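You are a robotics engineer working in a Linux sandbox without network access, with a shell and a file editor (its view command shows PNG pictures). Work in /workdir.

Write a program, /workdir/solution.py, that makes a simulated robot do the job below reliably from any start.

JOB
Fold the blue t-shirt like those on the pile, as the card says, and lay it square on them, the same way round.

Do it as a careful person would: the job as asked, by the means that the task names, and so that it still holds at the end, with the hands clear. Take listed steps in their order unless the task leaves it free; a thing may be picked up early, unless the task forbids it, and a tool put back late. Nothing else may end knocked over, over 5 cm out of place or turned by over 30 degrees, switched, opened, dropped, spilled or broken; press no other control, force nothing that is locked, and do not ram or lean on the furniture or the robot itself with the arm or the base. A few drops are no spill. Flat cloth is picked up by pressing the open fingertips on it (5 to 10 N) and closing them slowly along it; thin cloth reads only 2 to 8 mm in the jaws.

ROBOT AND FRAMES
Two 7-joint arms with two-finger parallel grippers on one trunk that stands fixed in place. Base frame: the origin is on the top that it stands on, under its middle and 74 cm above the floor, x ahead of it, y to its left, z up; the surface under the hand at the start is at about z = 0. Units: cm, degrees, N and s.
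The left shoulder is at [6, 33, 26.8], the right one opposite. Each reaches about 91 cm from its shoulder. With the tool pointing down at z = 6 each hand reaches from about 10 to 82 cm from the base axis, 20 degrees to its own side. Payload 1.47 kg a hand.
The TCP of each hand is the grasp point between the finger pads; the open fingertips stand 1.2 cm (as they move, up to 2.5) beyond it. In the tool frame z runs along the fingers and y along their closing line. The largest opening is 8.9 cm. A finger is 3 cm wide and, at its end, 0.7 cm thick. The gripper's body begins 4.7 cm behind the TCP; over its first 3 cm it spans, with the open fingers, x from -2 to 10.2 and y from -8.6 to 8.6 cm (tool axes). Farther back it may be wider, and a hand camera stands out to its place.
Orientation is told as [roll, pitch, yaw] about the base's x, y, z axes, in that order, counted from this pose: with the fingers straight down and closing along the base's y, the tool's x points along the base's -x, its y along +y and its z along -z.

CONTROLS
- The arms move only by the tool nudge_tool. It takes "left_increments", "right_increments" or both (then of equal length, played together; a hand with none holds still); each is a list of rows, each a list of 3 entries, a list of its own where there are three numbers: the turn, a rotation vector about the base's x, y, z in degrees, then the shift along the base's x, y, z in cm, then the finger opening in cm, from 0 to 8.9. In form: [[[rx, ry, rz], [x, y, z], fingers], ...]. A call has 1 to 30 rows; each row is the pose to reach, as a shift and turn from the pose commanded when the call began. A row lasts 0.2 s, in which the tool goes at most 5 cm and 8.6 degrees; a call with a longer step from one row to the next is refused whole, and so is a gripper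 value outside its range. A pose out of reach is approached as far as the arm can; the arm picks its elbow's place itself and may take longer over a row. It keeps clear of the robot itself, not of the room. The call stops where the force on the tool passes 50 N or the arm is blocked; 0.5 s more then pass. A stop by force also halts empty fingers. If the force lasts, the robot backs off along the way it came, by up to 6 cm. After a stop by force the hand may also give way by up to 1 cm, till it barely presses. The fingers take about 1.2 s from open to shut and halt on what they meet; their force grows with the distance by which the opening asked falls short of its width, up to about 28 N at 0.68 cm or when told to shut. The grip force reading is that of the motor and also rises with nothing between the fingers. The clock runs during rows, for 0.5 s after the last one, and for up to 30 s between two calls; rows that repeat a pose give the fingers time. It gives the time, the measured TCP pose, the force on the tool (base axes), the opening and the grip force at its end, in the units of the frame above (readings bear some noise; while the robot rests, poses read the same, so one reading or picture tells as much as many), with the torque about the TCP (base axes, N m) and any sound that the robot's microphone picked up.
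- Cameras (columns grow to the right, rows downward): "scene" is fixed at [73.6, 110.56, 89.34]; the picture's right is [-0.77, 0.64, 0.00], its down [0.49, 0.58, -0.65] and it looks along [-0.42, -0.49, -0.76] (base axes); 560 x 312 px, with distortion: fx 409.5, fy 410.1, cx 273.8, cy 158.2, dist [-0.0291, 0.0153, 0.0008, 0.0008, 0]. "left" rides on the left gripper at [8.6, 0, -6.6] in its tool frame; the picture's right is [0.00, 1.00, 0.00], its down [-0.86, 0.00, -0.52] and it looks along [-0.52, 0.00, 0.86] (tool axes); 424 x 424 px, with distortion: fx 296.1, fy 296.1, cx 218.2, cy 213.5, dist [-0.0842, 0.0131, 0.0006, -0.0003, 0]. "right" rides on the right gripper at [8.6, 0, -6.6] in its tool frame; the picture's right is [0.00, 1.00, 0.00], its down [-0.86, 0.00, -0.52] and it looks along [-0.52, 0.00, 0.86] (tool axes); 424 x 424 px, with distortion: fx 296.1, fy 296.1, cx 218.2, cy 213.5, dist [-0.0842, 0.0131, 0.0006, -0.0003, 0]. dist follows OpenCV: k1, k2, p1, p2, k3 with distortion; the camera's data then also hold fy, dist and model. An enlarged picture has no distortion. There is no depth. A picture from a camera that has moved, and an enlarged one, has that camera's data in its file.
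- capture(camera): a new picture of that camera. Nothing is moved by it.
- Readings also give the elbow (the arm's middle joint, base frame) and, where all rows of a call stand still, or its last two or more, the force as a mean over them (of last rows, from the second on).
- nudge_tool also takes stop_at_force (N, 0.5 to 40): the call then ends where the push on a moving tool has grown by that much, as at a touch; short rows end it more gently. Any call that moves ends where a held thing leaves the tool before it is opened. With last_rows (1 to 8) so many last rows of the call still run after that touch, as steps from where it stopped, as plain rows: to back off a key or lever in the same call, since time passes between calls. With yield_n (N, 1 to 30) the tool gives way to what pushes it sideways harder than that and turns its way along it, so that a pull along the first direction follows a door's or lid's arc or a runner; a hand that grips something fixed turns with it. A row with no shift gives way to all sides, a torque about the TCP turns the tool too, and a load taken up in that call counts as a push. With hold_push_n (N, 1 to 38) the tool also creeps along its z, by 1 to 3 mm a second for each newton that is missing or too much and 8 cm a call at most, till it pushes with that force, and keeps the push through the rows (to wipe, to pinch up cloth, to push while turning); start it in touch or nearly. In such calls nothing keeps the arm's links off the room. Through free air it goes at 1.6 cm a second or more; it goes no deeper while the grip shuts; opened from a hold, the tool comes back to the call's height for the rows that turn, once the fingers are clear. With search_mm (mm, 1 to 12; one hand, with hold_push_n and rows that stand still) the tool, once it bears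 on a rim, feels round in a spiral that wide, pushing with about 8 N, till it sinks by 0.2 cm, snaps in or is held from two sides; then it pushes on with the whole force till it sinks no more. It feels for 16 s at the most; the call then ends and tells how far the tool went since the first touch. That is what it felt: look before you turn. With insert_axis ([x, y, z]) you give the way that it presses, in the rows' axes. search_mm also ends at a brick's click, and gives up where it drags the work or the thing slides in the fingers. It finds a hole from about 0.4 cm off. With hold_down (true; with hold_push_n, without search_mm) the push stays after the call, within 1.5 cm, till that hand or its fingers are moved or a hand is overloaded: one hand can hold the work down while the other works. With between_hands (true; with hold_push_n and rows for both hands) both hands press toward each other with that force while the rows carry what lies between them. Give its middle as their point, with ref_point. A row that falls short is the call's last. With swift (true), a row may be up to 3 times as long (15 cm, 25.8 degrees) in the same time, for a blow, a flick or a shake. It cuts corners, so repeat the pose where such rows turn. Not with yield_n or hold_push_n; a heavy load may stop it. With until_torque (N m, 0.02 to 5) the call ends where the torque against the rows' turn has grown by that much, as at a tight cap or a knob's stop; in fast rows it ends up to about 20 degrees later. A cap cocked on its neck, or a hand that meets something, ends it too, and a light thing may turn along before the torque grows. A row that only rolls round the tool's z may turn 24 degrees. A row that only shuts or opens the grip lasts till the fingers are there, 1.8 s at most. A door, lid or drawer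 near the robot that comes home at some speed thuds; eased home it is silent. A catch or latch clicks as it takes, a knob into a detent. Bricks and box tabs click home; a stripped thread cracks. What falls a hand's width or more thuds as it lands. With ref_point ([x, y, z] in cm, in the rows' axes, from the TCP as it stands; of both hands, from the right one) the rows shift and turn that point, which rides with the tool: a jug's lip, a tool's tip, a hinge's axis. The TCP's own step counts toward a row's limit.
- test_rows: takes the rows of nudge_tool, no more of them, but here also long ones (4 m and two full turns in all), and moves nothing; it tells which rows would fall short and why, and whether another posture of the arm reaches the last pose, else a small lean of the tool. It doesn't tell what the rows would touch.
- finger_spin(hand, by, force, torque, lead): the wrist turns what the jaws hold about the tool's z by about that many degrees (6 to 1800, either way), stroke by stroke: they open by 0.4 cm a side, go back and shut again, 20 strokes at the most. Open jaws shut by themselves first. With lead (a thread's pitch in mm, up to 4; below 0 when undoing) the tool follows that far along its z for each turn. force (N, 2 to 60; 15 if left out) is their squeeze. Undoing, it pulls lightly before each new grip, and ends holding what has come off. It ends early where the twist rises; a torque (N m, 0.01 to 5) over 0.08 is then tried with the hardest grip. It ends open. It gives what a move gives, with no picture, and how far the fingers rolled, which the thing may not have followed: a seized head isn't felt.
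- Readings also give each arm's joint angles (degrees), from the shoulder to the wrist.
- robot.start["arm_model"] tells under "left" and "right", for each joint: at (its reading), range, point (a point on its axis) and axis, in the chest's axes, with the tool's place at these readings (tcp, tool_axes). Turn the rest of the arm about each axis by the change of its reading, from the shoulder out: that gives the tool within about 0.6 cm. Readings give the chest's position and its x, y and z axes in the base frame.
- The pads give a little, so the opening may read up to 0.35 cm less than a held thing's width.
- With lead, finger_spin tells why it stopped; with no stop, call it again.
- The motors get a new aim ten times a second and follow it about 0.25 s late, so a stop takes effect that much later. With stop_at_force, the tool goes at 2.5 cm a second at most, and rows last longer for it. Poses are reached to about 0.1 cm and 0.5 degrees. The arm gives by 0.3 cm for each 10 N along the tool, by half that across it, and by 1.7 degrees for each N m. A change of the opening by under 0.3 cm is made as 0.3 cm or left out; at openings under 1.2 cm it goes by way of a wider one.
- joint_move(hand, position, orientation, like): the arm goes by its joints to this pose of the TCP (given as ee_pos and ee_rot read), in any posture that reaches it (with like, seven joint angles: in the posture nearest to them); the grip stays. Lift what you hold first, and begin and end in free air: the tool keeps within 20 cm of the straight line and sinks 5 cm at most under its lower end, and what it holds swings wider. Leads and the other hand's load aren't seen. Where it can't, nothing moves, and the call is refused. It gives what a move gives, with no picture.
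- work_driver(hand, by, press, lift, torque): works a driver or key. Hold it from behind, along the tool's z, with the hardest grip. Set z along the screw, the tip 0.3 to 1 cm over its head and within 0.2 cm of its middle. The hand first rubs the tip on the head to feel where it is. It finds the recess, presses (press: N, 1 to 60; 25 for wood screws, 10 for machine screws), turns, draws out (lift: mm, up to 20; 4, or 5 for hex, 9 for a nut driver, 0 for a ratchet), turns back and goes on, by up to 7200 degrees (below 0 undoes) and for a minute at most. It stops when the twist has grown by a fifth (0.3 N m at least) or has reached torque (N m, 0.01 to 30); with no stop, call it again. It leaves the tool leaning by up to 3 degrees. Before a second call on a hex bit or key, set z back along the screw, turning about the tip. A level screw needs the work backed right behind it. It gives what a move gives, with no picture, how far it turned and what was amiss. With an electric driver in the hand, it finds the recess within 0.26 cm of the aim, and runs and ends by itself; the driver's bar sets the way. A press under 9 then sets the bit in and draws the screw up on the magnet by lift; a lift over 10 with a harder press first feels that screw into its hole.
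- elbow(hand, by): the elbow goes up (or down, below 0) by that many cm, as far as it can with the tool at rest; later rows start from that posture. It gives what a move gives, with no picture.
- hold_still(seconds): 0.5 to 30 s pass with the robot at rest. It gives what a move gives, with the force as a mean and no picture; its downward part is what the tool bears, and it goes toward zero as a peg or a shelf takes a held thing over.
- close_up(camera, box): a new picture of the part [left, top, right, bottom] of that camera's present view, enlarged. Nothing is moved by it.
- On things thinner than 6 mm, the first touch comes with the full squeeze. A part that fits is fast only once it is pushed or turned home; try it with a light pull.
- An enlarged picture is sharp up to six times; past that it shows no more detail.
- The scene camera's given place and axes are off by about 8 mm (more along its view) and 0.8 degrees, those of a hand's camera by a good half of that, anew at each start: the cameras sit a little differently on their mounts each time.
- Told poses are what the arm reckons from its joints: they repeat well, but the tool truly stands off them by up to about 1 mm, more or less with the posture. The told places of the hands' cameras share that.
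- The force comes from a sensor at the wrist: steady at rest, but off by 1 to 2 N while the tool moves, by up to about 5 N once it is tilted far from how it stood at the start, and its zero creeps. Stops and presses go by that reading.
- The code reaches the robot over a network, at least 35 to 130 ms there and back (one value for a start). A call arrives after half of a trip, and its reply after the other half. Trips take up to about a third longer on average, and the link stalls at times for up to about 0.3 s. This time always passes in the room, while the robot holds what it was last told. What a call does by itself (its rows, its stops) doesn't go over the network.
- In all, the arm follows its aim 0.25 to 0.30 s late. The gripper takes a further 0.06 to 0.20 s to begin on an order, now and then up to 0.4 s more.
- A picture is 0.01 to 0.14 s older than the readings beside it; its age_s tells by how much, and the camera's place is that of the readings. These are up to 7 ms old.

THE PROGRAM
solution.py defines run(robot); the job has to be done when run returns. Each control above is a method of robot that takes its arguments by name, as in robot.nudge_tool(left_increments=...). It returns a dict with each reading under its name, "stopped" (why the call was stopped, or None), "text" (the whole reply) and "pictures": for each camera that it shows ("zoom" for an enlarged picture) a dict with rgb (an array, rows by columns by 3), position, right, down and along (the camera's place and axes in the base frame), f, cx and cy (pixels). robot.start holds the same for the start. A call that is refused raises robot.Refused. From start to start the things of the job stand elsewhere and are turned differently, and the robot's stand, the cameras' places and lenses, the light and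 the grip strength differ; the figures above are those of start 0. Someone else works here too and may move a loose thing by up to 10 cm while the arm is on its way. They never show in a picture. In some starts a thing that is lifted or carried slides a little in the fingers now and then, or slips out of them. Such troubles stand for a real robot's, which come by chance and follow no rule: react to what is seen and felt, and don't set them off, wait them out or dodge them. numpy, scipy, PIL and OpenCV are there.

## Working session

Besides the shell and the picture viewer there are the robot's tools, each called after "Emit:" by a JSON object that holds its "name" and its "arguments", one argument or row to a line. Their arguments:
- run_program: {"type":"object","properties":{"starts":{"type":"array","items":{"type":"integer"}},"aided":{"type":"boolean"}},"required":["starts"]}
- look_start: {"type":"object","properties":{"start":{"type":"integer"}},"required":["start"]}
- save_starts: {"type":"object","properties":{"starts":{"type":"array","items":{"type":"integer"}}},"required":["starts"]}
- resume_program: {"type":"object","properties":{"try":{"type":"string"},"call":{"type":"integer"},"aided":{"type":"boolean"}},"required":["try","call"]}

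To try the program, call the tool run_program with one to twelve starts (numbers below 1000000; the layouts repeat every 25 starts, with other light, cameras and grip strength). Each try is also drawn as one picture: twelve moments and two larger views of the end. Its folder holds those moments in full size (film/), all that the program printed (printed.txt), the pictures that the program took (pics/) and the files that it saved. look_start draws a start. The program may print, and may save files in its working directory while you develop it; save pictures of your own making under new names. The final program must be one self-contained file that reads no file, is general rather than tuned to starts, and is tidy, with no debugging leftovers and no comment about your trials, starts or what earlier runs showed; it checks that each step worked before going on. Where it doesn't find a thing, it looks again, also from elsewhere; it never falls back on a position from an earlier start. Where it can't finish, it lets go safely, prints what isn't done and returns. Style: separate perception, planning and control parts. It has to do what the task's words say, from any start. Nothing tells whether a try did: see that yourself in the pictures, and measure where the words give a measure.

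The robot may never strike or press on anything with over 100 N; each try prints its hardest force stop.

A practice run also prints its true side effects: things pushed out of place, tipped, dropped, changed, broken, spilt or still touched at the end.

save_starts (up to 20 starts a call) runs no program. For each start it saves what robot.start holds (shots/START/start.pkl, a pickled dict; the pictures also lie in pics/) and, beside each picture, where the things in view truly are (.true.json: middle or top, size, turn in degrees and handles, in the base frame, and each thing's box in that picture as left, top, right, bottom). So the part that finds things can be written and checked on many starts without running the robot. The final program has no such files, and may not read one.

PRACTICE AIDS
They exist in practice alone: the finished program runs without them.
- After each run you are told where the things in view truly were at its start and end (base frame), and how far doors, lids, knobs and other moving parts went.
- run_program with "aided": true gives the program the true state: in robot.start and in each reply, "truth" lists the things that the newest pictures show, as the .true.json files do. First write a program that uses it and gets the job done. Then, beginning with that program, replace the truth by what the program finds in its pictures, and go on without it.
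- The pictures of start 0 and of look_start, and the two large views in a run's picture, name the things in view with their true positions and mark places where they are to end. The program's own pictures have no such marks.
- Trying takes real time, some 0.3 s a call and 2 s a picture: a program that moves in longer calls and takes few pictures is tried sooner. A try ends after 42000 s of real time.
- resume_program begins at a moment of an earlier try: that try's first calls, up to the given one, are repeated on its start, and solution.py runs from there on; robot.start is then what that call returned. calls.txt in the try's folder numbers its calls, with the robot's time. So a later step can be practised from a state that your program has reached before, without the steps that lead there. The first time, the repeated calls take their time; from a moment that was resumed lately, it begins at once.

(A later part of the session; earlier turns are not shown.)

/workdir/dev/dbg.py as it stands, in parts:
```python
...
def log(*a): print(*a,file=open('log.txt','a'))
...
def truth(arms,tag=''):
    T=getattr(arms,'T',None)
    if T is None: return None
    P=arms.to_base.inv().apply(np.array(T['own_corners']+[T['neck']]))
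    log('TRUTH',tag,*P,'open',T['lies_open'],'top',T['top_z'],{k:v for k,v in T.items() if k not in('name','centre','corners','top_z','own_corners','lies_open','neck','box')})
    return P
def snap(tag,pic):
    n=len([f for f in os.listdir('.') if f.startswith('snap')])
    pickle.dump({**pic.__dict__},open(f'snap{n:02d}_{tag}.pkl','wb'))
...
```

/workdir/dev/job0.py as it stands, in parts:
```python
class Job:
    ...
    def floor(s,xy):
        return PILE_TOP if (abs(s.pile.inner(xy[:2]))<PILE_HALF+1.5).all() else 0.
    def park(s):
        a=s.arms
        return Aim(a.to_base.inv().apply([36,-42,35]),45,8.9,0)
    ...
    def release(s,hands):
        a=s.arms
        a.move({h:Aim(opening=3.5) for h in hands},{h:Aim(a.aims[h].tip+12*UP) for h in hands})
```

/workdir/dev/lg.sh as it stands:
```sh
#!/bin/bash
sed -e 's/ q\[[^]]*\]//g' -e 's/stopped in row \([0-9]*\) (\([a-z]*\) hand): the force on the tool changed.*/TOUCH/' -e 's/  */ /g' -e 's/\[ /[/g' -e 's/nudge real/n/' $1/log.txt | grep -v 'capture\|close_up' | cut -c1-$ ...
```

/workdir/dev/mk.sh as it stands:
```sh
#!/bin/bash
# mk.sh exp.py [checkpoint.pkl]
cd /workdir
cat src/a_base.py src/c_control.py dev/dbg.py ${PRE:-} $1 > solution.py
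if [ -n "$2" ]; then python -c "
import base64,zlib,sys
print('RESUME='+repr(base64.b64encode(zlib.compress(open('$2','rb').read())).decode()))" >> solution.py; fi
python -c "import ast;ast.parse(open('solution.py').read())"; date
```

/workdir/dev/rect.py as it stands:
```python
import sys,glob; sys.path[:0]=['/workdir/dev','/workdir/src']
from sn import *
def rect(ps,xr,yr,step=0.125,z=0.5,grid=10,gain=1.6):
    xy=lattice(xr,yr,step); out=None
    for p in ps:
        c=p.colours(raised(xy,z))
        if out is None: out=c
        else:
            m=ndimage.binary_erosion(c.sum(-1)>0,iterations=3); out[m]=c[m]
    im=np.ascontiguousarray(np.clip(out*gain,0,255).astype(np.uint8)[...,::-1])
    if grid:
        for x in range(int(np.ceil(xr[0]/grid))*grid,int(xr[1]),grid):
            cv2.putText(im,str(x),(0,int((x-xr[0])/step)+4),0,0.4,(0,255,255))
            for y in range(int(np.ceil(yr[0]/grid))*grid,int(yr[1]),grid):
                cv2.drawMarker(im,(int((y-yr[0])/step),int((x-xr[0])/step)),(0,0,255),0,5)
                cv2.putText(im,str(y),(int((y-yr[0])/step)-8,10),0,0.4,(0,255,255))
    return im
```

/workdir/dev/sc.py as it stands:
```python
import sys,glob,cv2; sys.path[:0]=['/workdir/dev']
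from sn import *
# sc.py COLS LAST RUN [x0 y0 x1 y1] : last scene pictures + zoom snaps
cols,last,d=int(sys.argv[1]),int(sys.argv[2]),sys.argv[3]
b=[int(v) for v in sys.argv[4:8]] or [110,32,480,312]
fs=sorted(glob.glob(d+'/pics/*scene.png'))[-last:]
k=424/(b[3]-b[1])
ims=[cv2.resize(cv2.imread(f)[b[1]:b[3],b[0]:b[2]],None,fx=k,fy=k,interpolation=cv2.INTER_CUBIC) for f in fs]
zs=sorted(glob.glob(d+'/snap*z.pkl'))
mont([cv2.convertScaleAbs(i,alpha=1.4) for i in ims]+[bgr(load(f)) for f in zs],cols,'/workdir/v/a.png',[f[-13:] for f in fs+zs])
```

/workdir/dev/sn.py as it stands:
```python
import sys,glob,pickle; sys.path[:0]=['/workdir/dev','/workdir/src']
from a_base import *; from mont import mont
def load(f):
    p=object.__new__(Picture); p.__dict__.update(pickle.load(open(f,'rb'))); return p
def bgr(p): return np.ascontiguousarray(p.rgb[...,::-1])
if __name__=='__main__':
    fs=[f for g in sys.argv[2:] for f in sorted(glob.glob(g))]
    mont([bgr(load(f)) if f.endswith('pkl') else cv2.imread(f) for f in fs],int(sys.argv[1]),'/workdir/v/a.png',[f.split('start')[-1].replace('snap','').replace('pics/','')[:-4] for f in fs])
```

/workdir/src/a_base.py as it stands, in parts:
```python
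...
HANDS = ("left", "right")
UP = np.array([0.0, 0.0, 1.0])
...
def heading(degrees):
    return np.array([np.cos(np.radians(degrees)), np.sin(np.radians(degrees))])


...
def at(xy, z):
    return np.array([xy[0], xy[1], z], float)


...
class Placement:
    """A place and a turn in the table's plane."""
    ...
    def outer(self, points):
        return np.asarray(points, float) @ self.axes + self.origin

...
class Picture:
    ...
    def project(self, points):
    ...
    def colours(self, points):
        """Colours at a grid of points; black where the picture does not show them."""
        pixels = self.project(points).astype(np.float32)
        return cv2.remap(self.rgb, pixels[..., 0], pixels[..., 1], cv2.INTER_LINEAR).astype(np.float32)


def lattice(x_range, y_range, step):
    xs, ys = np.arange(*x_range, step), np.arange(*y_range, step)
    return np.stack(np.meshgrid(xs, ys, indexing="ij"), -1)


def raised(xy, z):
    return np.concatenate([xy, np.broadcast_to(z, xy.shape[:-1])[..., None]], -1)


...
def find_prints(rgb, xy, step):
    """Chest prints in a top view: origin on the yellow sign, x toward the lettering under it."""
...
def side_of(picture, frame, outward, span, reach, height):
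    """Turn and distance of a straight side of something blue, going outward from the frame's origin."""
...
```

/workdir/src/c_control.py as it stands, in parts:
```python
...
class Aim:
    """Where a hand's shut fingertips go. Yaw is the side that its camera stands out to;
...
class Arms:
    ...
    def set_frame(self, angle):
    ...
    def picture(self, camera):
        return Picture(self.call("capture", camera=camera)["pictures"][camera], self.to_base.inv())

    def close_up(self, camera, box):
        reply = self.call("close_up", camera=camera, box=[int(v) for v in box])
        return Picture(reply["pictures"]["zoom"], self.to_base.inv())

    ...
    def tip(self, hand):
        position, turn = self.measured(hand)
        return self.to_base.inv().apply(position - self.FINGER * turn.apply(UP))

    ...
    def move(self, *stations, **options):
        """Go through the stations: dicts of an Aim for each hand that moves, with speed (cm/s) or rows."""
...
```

```bash
cd /workdir && for s in 1 2 3 4 5 6 7 8 9 10 11 12 13 14 15 16 17 18 19 20 21 22 23 24; do echo $s $(cat $(find shots/$s -name '*.true.json') | grep -o '"name": "[^"]*"' | sort | uniq -c | tr -d '\n' | sed 's/"name"://g;s/  */ /g'); done
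```

```text
1 3 "blue t-shirt" 6 "folded blue t-shirt" 3 "folding card"
2 3 "blue t-shirt" 6 "folded blue t-shirt" 3 "folding card"
3 3 "blue t-shirt" 3 "folding card"
4 3 "blue t-shirt" 3 "folding card"
5 3 "blue t-shirt" 6 "folded blue t-shirt" 3 "folding card"
6 3 "blue t-shirt" 6 "folded blue t-shirt" 3 "folding card"
7 3 "blue t-shirt" 6 "folded blue t-shirt" 3 "folding card"
8 3 "blue t-shirt" 6 "folded blue t-shirt" 3 "folding card"
9 3 "blue t-shirt" 6 "folded blue t-shirt" 3 "folding card"
10 3 "blue t-shirt" 6 "folded blue t-shirt" 3 "folding card"
11 3 "blue t-shirt" 6 "folded blue t-shirt"
12 3 "blue t-shirt" 6 "folded blue t-shirt" 3 "folding card"
13 3 "blue t-shirt" 6 "folded blue t-shirt" 3 "folding card"
14 3 "blue t-shirt" 6 "folded blue t-shirt" 3 "folding card"
15 3 "blue t-shirt" 6 "folded blue t-shirt"
16 3 "blue t-shirt" 6 "folded blue t-shirt" 3 "folding card"
17 3 "blue t-shirt" 6 "folded blue t-shirt" 3 "folding card"
18 3 "blue t-shirt" 3 "folded blue t-shirt" 3 "folding card"
19 3 "blue t-shirt" 6 "folded blue t-shirt" 3 "folding card"
20 3 "blue t-shirt" 6 "folded blue t-shirt" 3 "folding card"
21 3 "blue t-shirt" 6 "folded blue t-shirt" 3 "folding card"
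22 3 "blue t-shirt" 6 "folded blue t-shirt" 3 "folding card"
23 3 "blue t-shirt" 6 "folded blue t-shirt"
24 3 "blue t-shirt" 6 "folded blue t-shirt" 3 "folding card"
```

```bash
cd /workdir && sed -i "s/^        top=max/        if not any(t['name'].startswith('folded') for t in th):\n            print(s,'card only',Placement([0,0],-45).inner([t for t in th if 'card' in t['name']][0]['centre'][:2])); continue\n        top=max/" dev/lay25.py && python dev/lay25.py
```

```text
3 card only [-12.  87.]
4 card only [-19.  87.]
10 -45 [20. 53.] 1 R collar 61 fold 60 farfold 85 | L 48 67 33 card [-13.  60.] [34.0, 15.3, 21.3] heap [13. 20.] [28.6, 37.2, 2.0]
6 -45 [16. 57.] 3 R collar 65 fold 64 farfold 89 | L 48 65 31 card [-22.  59.] [34.0, 15.3, 21.3] heap [11. 22.] [28.6, 37.2, 2.0]
5 -45 [18. 58.] -2 R collar 67 fold 64 farfold 89 | L 52 68 33 card [-16.  60.] [34.0, 15.3, 21.3] heap [14. 17.] [28.6, 37.2, 2.0]
9 -45 [16. 60.] 2 R collar 69 fold 67 farfold 92 | L 52 68 34 card [-18.  59.] [34.0, 15.3, 21.3] heap [17. 27.] [28.6, 37.2, 2.0]
8 -45 [17. 62.] 3 R collar 70 fold 69 farfold 94 | L 53 69 35 card [-16.  72.] [34.0, 15.3, 21.3] heap [20. 33.] [28.6, 37.2, 2.0]
1 -45 [21. 62.] 4 R collar 69 fold 70 farfold 95 | L 56 73 39 card [-16.  63.] [34.0, 15.3, 21.3] heap [20. 30.] [28.6, 37.2, 2.0]
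7 -45 [19. 63.] -5 R collar 72 fold 68 farfold 93 | L 57 72 37 card [-16.  72.] [34.0, 15.3, 21.3] heap [15. 31.] [28.6, 37.2, 2.0]
12 -45 [15. 64.] 4 R collar 72 fold 71 farfold 96 | L 54 70 35 card [-20.  56.] [34.0, 15.3, 21.3] heap [15. 25.] [28.6, 37.2, 2.0]
20 -45 [18. 64.] -2 R collar 73 fold 70 farfold 95 | L 57 72 38 card [-19.  60.] [34.0, 15.3, 21.3] heap [18. 24.] [28.6, 37.2, 2.0]
24 -45 [14. 65.] 0 R collar 74 fold 71 farfold 96 | L 55 69 35 card [-19.  69.] [34.0, 15.3, 21.3] heap [16. 27.] [28.6, 37.2, 2.0]
2 -45 [22. 65.] 1 R collar 72 fold 72 farfold 97 | L 59 75 41 card [-13.  64.] [34.0, 15.3, 21.3] heap [14. 23.] [28.6, 37.2, 2.0]
13 -45 [12. 66.] 6 R collar 74 fold 74 farfold 98 | L 54 69 35 card [-21.  67.] [34.0, 15.3, 21.3] heap [ 8. 25.] [28.6, 37.2, 2.0]
16 -45 [21. 67.] 2 R collar 74 fold 75 farfold 99 | L 60 76 42 card [-11.  77.] [34.0, 15.3, 21.3] heap [19. 32.] [28.6, 37.2, 2.0]
14 -45 [14. 68.] -1 R collar 78 fold 74 farfold 99 | L 59 72 37 card [-22.  67.] [34.0, 15.3, 21.3] heap [16. 29.] [28.6, 37.2, 2.0]
22 -45 [20. 72.] 9 R collar 78 fold 81 farfold 106 | L 62 79 44 card [-13.  79.] [34.0, 15.3, 21.3] heap [23. 34.] [28.6, 37.2, 2.0]
17 -45 [13. 72.] -4 R collar 82 fold 77 farfold 102 | L 62 74 40 card [-21.  75.] [34.0, 15.3, 21.3] heap [10. 32.] [28.6, 37.2, 2.0]
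21 -45 [13. 78.] -3 R collar 88 fold 83 farfold 108 | L 67 78 44 card [-22.  82.] [34.0, 15.3, 21.3] heap [ 7. 42.] [28.6, 37.2, 2.0]
18 -45 [20. 78.] -1 R collar 86 fold 84 farfold 109 | L 70 83 49 card [-13.  76.] [34.0, 15.3, 21.3] heap [22. 41.] [28.6, 37.2, 2.0]
19 -45 [12. 85.] 2 R collar 93 fold 91 farfold 116 | L 72 84 50 card [-23.  90.] [34.0, 15.3, 21.3] heap [12. 40.] [28.6, 37.2, 2.0]
23 0 [35. 48.] 4 R collar 71 fold 83 farfold 104 | L 33 52 21 card None None heap [34. 17.] [28.6, 37.2, 2.0]
15 0 [28. 56.] -1 R collar 77 fold 84 farfold 107 | L 38 51 17 card None None heap [32. 23.] [28.6, 37.2, 2.0]
11 0 [29. 65.] 0 R collar 86 fold 93 farfold 116 | L 46 58 24 card None None heap [31. 28.] [28.6, 37.2, 2.0]
0 0 [40. 71.] -5 R collar 95 fold 102 farfold 125 | L 57 70 36 card None None heap [33. 39.] [28.6, 37.2, 2.0]
```

```bash
cd /workdir && cat > dev/e7.py <<'EOF'
def ext(o): return 1.3*(o/8.9)**3.3
def pinch2(j,spots,force=5):
    a=j.arms
    a.move({h:Aim(at(p,14),y,o,l) for h,(p,y,o,l) in spots.items()},{h:Aim(at(v[0],j.floor(v[0])+2.2)) for h,v in spots.items()})
    for h,v in spots.items():
        a.move({h:Aim(at(v[0],-0.8)),'speed':2.5},stop_at_force=force)
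    a.move({h:Aim(a.aims[h].tip+(0.5*ext(spots[h][2])-0.12)*UP) for h in spots},{h:Aim(opening=0) for h in spots})
def look(j,tag,x,y,park=True):
    a=j.arms
    st={'left':Aim([x,y,52],0,8.9,[-22,0])}
    if park: st['right']=j.park()
    a.move(st); p=a.picture('left'); snap(tag,p)
    u=np.clip(p.project([x,y,2]),130,294); z=a.close_up('left',[*(u-130),*(u+130)]); snap(tag+'z',z); truth(a,tag)
    xy=lattice((-20,45),(-10,110),0.3)
    pr=find_prints(p.colours(raised(xy,3.5)),xy,0.3); log('prints',[(q.origin,q.angle) for q in pr])
    return min(pr,key=lambda q:q.origin[1]),p
def run(robot):
    j=Job(robot); a=j.arms; log(time.ctime())
    a.set_frame(-45.27); j.Xe=35.53; j.pile=Placement([11.9,86.7],7.0); j.Y0=6
    a.aims={'left':Aim(a.tip('left'),0,8.9,[-18,0]),'right':j.park()}
    sg={'left':-1,'right':1}; c={'left':np.array([4.9,14.2]),'right':np.array([29.0,15.3])}
    pinch2(j,{h:(c[h],0,3.5,0) for h in HANDS})
    m=(c['left']+c['right'])/2
    def both(p,z,l=0,ang=2.6,sp=18,w=12.6): return {**{h:Aim(at(p+sg[h]*w*heading(ang),z),lean=l*heading(ang+90)) for h in HANDS},'speed':sp}
    a.move(both(m,4),both(m+[3,-12],6,25,4,12),both(m+[3,-12],17,45,5,12)); a.picture('scene'); P=truth(a,'slid')
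    d=heading(99); e=P[:2,:2].mean(0)+2*d
    a.move(both(e-42*d,17,65,6)); a.picture('scene')
    a.move(both(e-24*d,17.5,35,8)); a.picture('scene')
    a.move(both(e-8.5*d,18.5,25,9)); a.picture('scene'); truth(a,'over')
    a.move(both(e-2.5*d,10,25,9,12),both(e,2,25,9,12)); a.picture('scene')
    a.move({h:Aim(opening=2) for h in HANDS},both(e+5*d,1.7,25,9,8),both(e+5*d,14,0,9))
    q,p=look(j,'pack',17,42)
    f=q.outer([11,0]); g=np.array([20,10])
    a.move({'right':Aim(at(f,14),90,8.9,0)},{'right':Aim(at(f,2))}); a.move({'right':Aim(at(f,-1.5)),'speed':2.5},stop_at_force=2.5)
    z=a.tip('right')[2]
    a.move({'right':Aim(at(g,z),100),'speed':10},{'right':Aim(at(g,14))})
    q,p=look(j,'towed',19,22)
    sp={}
    for h,s in (('left',1),('right',-1)):
        t,o,sh=side_of(p,q,90*s,(6,13) if s>0 else (-13,-6),(8,20),2.0); o+=-np.tan(np.radians(t))*10.5*s; log('side',h,t,o,sh)
        if sh<0.3: o=13.8
        sp[h]=(q.outer([-10.3,s*(o-1.7)]),q.angle+(0 if s>0 else 180),5.6,-25*s*q.axes[0])
    a.move({'left':Aim(at(sp['left'][0],20),*sp['left'][1:])})
    pinch2(j,sp); a.picture('scene')
    m=(sp['left'][0]+sp['right'][0])/2; w=np.linalg.norm(sp['left'][0]-m); a0=q.angle
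    def hold(p,z,ang,pitch=0,sp=18): return {**{h:Aim(at(p+s*w*heading(ang+90),z),ang+(0 if s>0 else 180),lean=(pitch-25*s)*heading(ang)) for h,s in (('left',1),('right',-1))},'speed':sp}
    goal=j.pile.outer([-8.5,0])-[0,10.5]; pa=j.pile.angle; d=heading(pa)
    a.move(hold(m,8,a0),hold(m+14*q.axes[0],34,a0),hold(np.array([27,30]),37,-40),hold(np.array([28,50]),37,pa)); a.picture('scene'); truth(a,'hang')
    a.move(hold(goal+25*d-[0,2],35,pa,0,12),hold(goal+25*d-[0,2],31,pa,0,6)); a.picture('scene'); truth(a,'touch')
    a.move(hold(goal+11*d,23,pa,10,12),hold(goal+3*d,13,pa,20,12)); a.picture('scene'); snap('landz',a.picture('left'))
    a.move(hold(goal,5.6,pa,10,8)); a.picture('scene'); snap('landz',a.picture('left'))
    a.move({h:Aim(opening=3) for h in HANDS}); w+=5
    a.move({'left':hold(goal,6,pa,10,8)['left'],'right':hold(goal,4,pa,10,8)['right'],'speed':8},hold(goal,18,pa))
    q,p=look(j,'laid',12,76); a.picture('scene')
    s=q.outer([-1,12.8]); g=j.pile.outer([1.1,12.8])
    pinch2(j,{'left':(s,q.angle,4,0)})
    a.move({'left':Aim(at(s,6))},{'left':Aim(at(g,6),pa),'speed':6}); j.release(['left'])
    look(j,'end',12,80,False); a.picture('scene')
EOF
PRE=dev/job0.py dev/mk.sh dev/e7.py
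```

```text
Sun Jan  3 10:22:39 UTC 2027
```

Emit:
{"name": "resume_program", "arguments": {
  "try": "010_start19",
  "call": 66,
  "aided": true
}}

```text
start 19: the program crashed; ended at 242 s after 54 calls; force stops 0; side effects: none; picture: runs/012_start19/film.png
truly, at the start (base frame, cm): blue t-shirt middle [36.5, 19.7, 4.3], its own corners (two of the hem, then the upper outer ends) [[39.0, 16.9, 0.3], [37.6, 11.7, 0.2], [27.9, 20.6, 0.1], [42.5, 31.8, 0.1]], the middle of its top edge [37.1, 19.9, 0.9], 13% lying open; folded blue t-shirt middle [68.3, 51.5, 2.9], turned 47.0 degrees; folded blue t-shirt middle [67.4, 53.2, 0.9], turned 44.0 degrees; folding card middle [47.3, 79.3, 10.7], turned 46.0 degrees
truly, at the end (base frame, cm): blue t-shirt middle [65.9, 43.5, 3.9], its own corners (two of the hem, then the upper outer ends) [[50.2, 43.7, 0.2], [61.6, 20.9, 0.2], [73.8, 60.5, 4.0], [54.8, 42.2, 0.6]], the middle of its top edge [54.4, 58.0, 4.1], 34% lying open
Traceback (most recent call last):
  File "solution.py", line 501, in run
    look(j,'end',12,80,False); a.picture('scene')
    ~~~~^^^^^^^^^^^^^^^^^^^^^
  File "solution.py", line 459, in look
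    return min(pr,key=lambda q:q.origin[1]),p
           ~~~^^^^^^^^^^^^^^^^^^^^^^^^^^^^^
ValueError: min() iterable argument is empty
```

```bash
cd /workdir; dev/lg.sh runs/012_start19 250; python dev/sc.py 4 12 runs/012_start19
```

```text
Sun Jan 3 10:22:57 2027
#1 n 15 t=138.9 | l [4.8 14.2 2.2] F[-0.4 0.1 0. ] o3.52 | r [28.9 15.4 2.3] F[-0.4 0.8 -0.1] o3.45 
#2 n 62 t=140.9 | l [5.1 14.2 0.5] F[-0.1 -0.6 2.6] o3.4 TOUCH
#3 n 73 t=142.7 | r [29. 15.4 0.5] F[-0.3 -0.6 2.2] o3.45 TOUCH
#4 n 228 t=148.4 | l [5.1 14.2 0.6] F[0.6 0. 3.7] o0.48 | r [29. 15.5 0.5] F[-0.2 0.2 5.5] o0.44 
#5 n 138 t=152.4 | l [7.3 1.6 16.8] F[0.4 0. -0.8] o0.23 | r [32.4 3.7 16.9] F[-0.2 -0.2 0.5] o0.39 
TRUTH slid [5. 54.6 0.2] [20.1 54.3 2.9] [14.6 8.1 9.7] [24.6 5.9 8.4] [20.9 -1.2 17.1] open 0.45 top 18.9 {}
#7 n 58 t=154.1 | l [6.2 13.7 17. ] F[0.8 -0.2 -0.6] o0.23 | r [31.4 16.2 17. ] F[0.4 -0.6 1.2] o0.37 
#9 n 90 t=156.7 | l [3.6 30.9 17.5] F[0.4 0. -0.4] o0.23 | r [28.4 34.4 17.5] F[-0.6 -0.3 -0.4] o0.37 
#11 n 64 t=158.5 | l [1.1 46.1 18.5] F[0.5 -0.2 -0.8] o0.23 | r [26. 49.9 18.5] F[-0.6 0.3 -0.2] o0.32 
TRUTH over [5. 54.8 0.2] [20. 53.9 2.9] [21.8 48.5 1.6] [7.1 49.5 2.5] [14.6 44.6 19.1] open 0.24 top 21.1 {}
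#13 n 80 t=160.9 | l [-0.2 54.5 2. ] F[1.5 0.1 0.1] o0.23 | r [24.7 58.4 2.2] F[-0.8 -0.4 1.9] o0.32 
#15 n 86 t=164.3 | l [-0.9 59.3 14. ] F[-0.1 -0. -0.3] o2.05 | r [23.8 63.4 13.6] F[-0.6 0.2 -0.3] o2.05 
#16 n 4 t=168.7 | l [17. 42. 52.] F[-0.3 -0. -0.9] o8.88 | r [55.2 -4.1 35.1] F[0. -0.1 -0.2] o8.88 
TRUTH pack [5.1 54.8 0.2] [19.7 53.8 1.4] [21.8 48.5 0.5] [7.5 49.5 1.1] [12.4 60.8 0.2] open 0.29 top 5.1 {}
prints [(array([14.2, 45.1]), -79.27876646216382)]
#19 n 4 t=173.6 | r [16.4 34.4 2.2] F[0.2 0.2 -0.4] o8.88 
#20 n 42 t=175.7 | r [16.2 34.4 -0.4] F[0.1 0.6 1.8] o8.88 TOUCH
#21 n 132 t=179.6 | r [20. 9.9 13.9] F[0.2 0.6 -0.1] o8.88 
#22 n 3 t=183.0 | l [19. 22. 52.] F[-0. 0.4 0. ] o8.88 | r [55.1 -3.9 35. ] F[0.1 0.3 -0.2] o8.88 
TRUTH towed [5. 28.8 0.2] [19.5 30.8 1.5] [22.5 26. 0.5] [8.4 24.1 1.1] [11. 36.1 0.2] open 0.29 top 5.0 {}
prints [(array([16.1, 20.9]), -67.61767551755378)]
side left -2.0753153108325244 13.61167247386761 0.8723404255319149
side right -0.325540698659301 13.98352272727274 0.6808510638297872
#25 n 3 t=187.1 | l [23.2 35. 20. ] F[-0.1 -0.1 -0.2] o5.59 
#26 n 21 t=191.5 | l [23.1 35. 2.1] F[0.3 -0.3 0.4] o5.59 | r [0.8 25.7 2.2] F[0.1 0.8 0.9] o5.63 
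#27 n 60 t=193.1 | l [23.2 35. 0.8] F[-0.1 0.1 2.2] o5.63 TOUCH
#28 n 51 t=194.4 | r [0.7 25.8 1.4] F[0. -0.1 3.7] o5.63 TOUCH
#29 n 131 t=197.0 | l [23.1 34.9 1. ] F[-3.7 -1.4 7.1] o0.76 | r [1.2 26.1 1.6] F[4.3 2.5 7. ] o0.71 
#31 n 204 t=202.5 | l [26.7 61.9 36.7] F[0.4 -5.2 -0.5] o0.64 | r [29.1 37.8 36.6] F[-0.9 5.9 -0.7] o0.69 
TRUTH hang [26. 38.7 29.2] [26.8 32.6 0.2] [22.9 61.8 19.8] [30.8 42.3 31.3] [22.8 51.3 35.5] open 0.12 top 38.8 {}
#33 n 113 t=206.1 | l [26.8 88.4 31.1] F[0.2 -4.2 0.3] o0.64 | r [29.8 64.2 30.9] F[-0.6 4.4 0.2] o0.69 
TRUTH touch [26.2 66.2 23.4] [28.5 54.3 0.2] [23. 88.4 14.3] [31.4 69.4 25.5] [23.4 78. 29. ] open 0.13 top 33.1 {}
#35 n 120 t=209.7 | l [4.8 87.6 13. ] F[0.4 -4. -0.2] o0.64 | r [8.1 63.5 13.1] F[-0.2 4.5 2.2] o0.64 
#38 n 48 t=211.4 | l [2. 87.2 5.7] F[0.4 -4. 0.4] o0.64 | r [5. 63.3 5.7] F[-0.3 3.7 2. ] o0.64 
#41 n 48 t=213.6 | l [2.1 87.2 5.6] F[0.1 0.1 0.3] o3.04 | r [4.8 62.9 5.6] F[-0.1 0.1 1.4] o2.97 
#42 n 46 t=216.8 | l [1.4 92.1 18. ] F[-0.1 0.1 0.1] o3.04 | r [5.6 58.2 17.8] F[0.1 0.6 0.8] o2.97 
#43 n 5 t=222.8 | l [11.9 76. 52. ] F[-0. 0.1 0.1] o8.88 | r [55.2 -4. 35. ] F[-0.4 -0.1 -0.2] o8.88 
TRUTH laid [3.9 66.7 0.2] [27.1 55.4 0.2] [10. 87.9 4. ] [8.5 68.3 0.8] [-2.5 77.1 4.1] open 0.32 top 7.7 {}
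prints [(array([13.2, 76.9]), -4.966210629075536)]
#47 n 27 t=226.7 | l [13.3 89.8 6.2] F[-0.1 -0.1 0. ] o4.0 
#48 n 49 t=228.4 | l [13.3 89.8 5. ] F[-0.6 -0.3 2.2] o4.0 TOUCH
#49 n 195 t=234.2 | l [13.4 89.6 4.8] F[-0.6 -0.8 4. ] o0.37 
#50 n 115 t=237.0 | l [11.4 99.6 5.9] F[-0.5 -0.9 0.5] o0.28 
#51 n 48 t=239.2 | l [11.5 99.5 17.8] F[-0.4 0.7 0.5] o3.47 
#52 n 3 t=242.3 | l [11.9 80.1 52. ] F[-0.1 0.4 0. ] o8.88 
TRUTH end [4.3 66.4 0.2] [28.5 58.5 0.2] [9. 95. 4.] [8.6 68.6 0.6] [-2.9 79.5 4.1] open 0.34 top 8.9 {}
prints []
```

View /workdir/v/a.png

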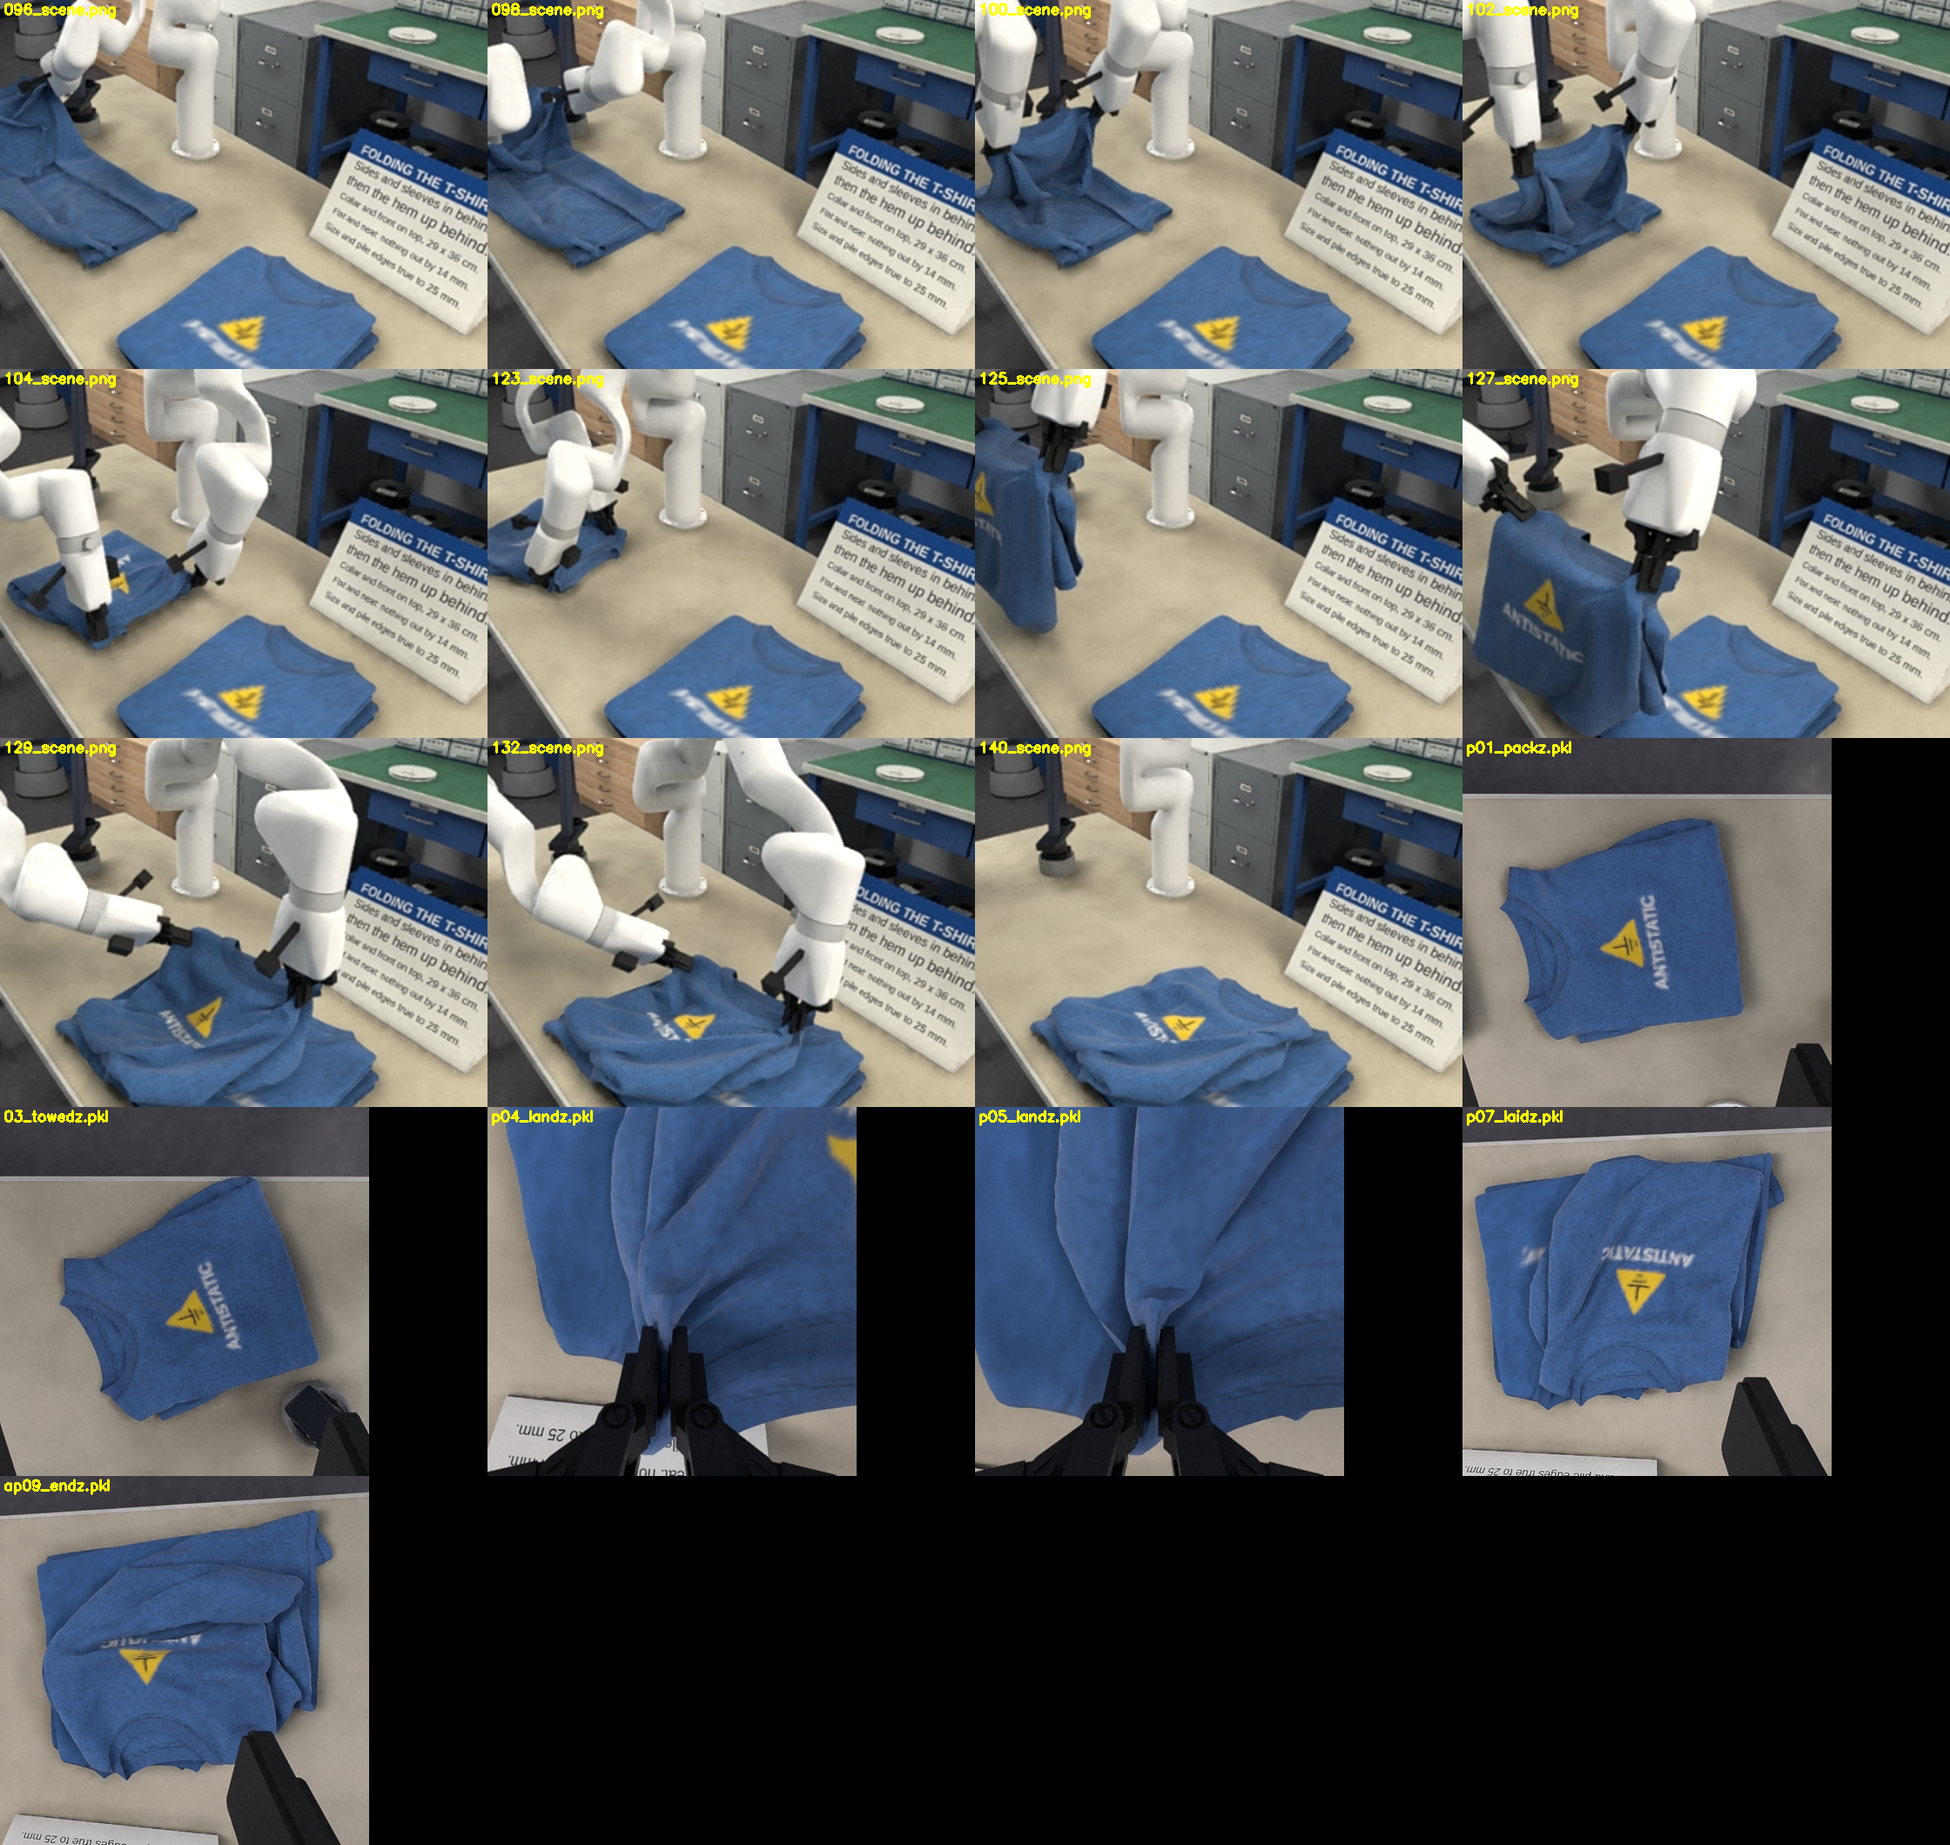

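```bash
cd /workdir
python - <<'EOF'
import sys; sys.path[:0]=['/workdir/dev']
from rect import *
d='runs/012_start19/'
a=rect([load(f) for f in sorted(glob.glob(d+'snap*pack*'))],(-8,38),(22,70),0.07,2.0,5,1.3)
b=rect([load(f) for f in sorted(glob.glob('runs/008_start19/snap*ref*'))[:2]],(-12,34),(64,106),0.07,3.5,5,1.3)
c=rect([load(f) for f in sorted(glob.glob('runs/010_start19/snap*flap2*'))],(-8,38),(4,94),0.07,1.0,5,1.3)
r=np.hstack([a,b]); w=min(r.shape[1],c.shape[1])
cv2.imwrite('v/a.png',np.vstack([r[:,:w],c[:,:w]]))
EOF
```

```text
(no output)
```

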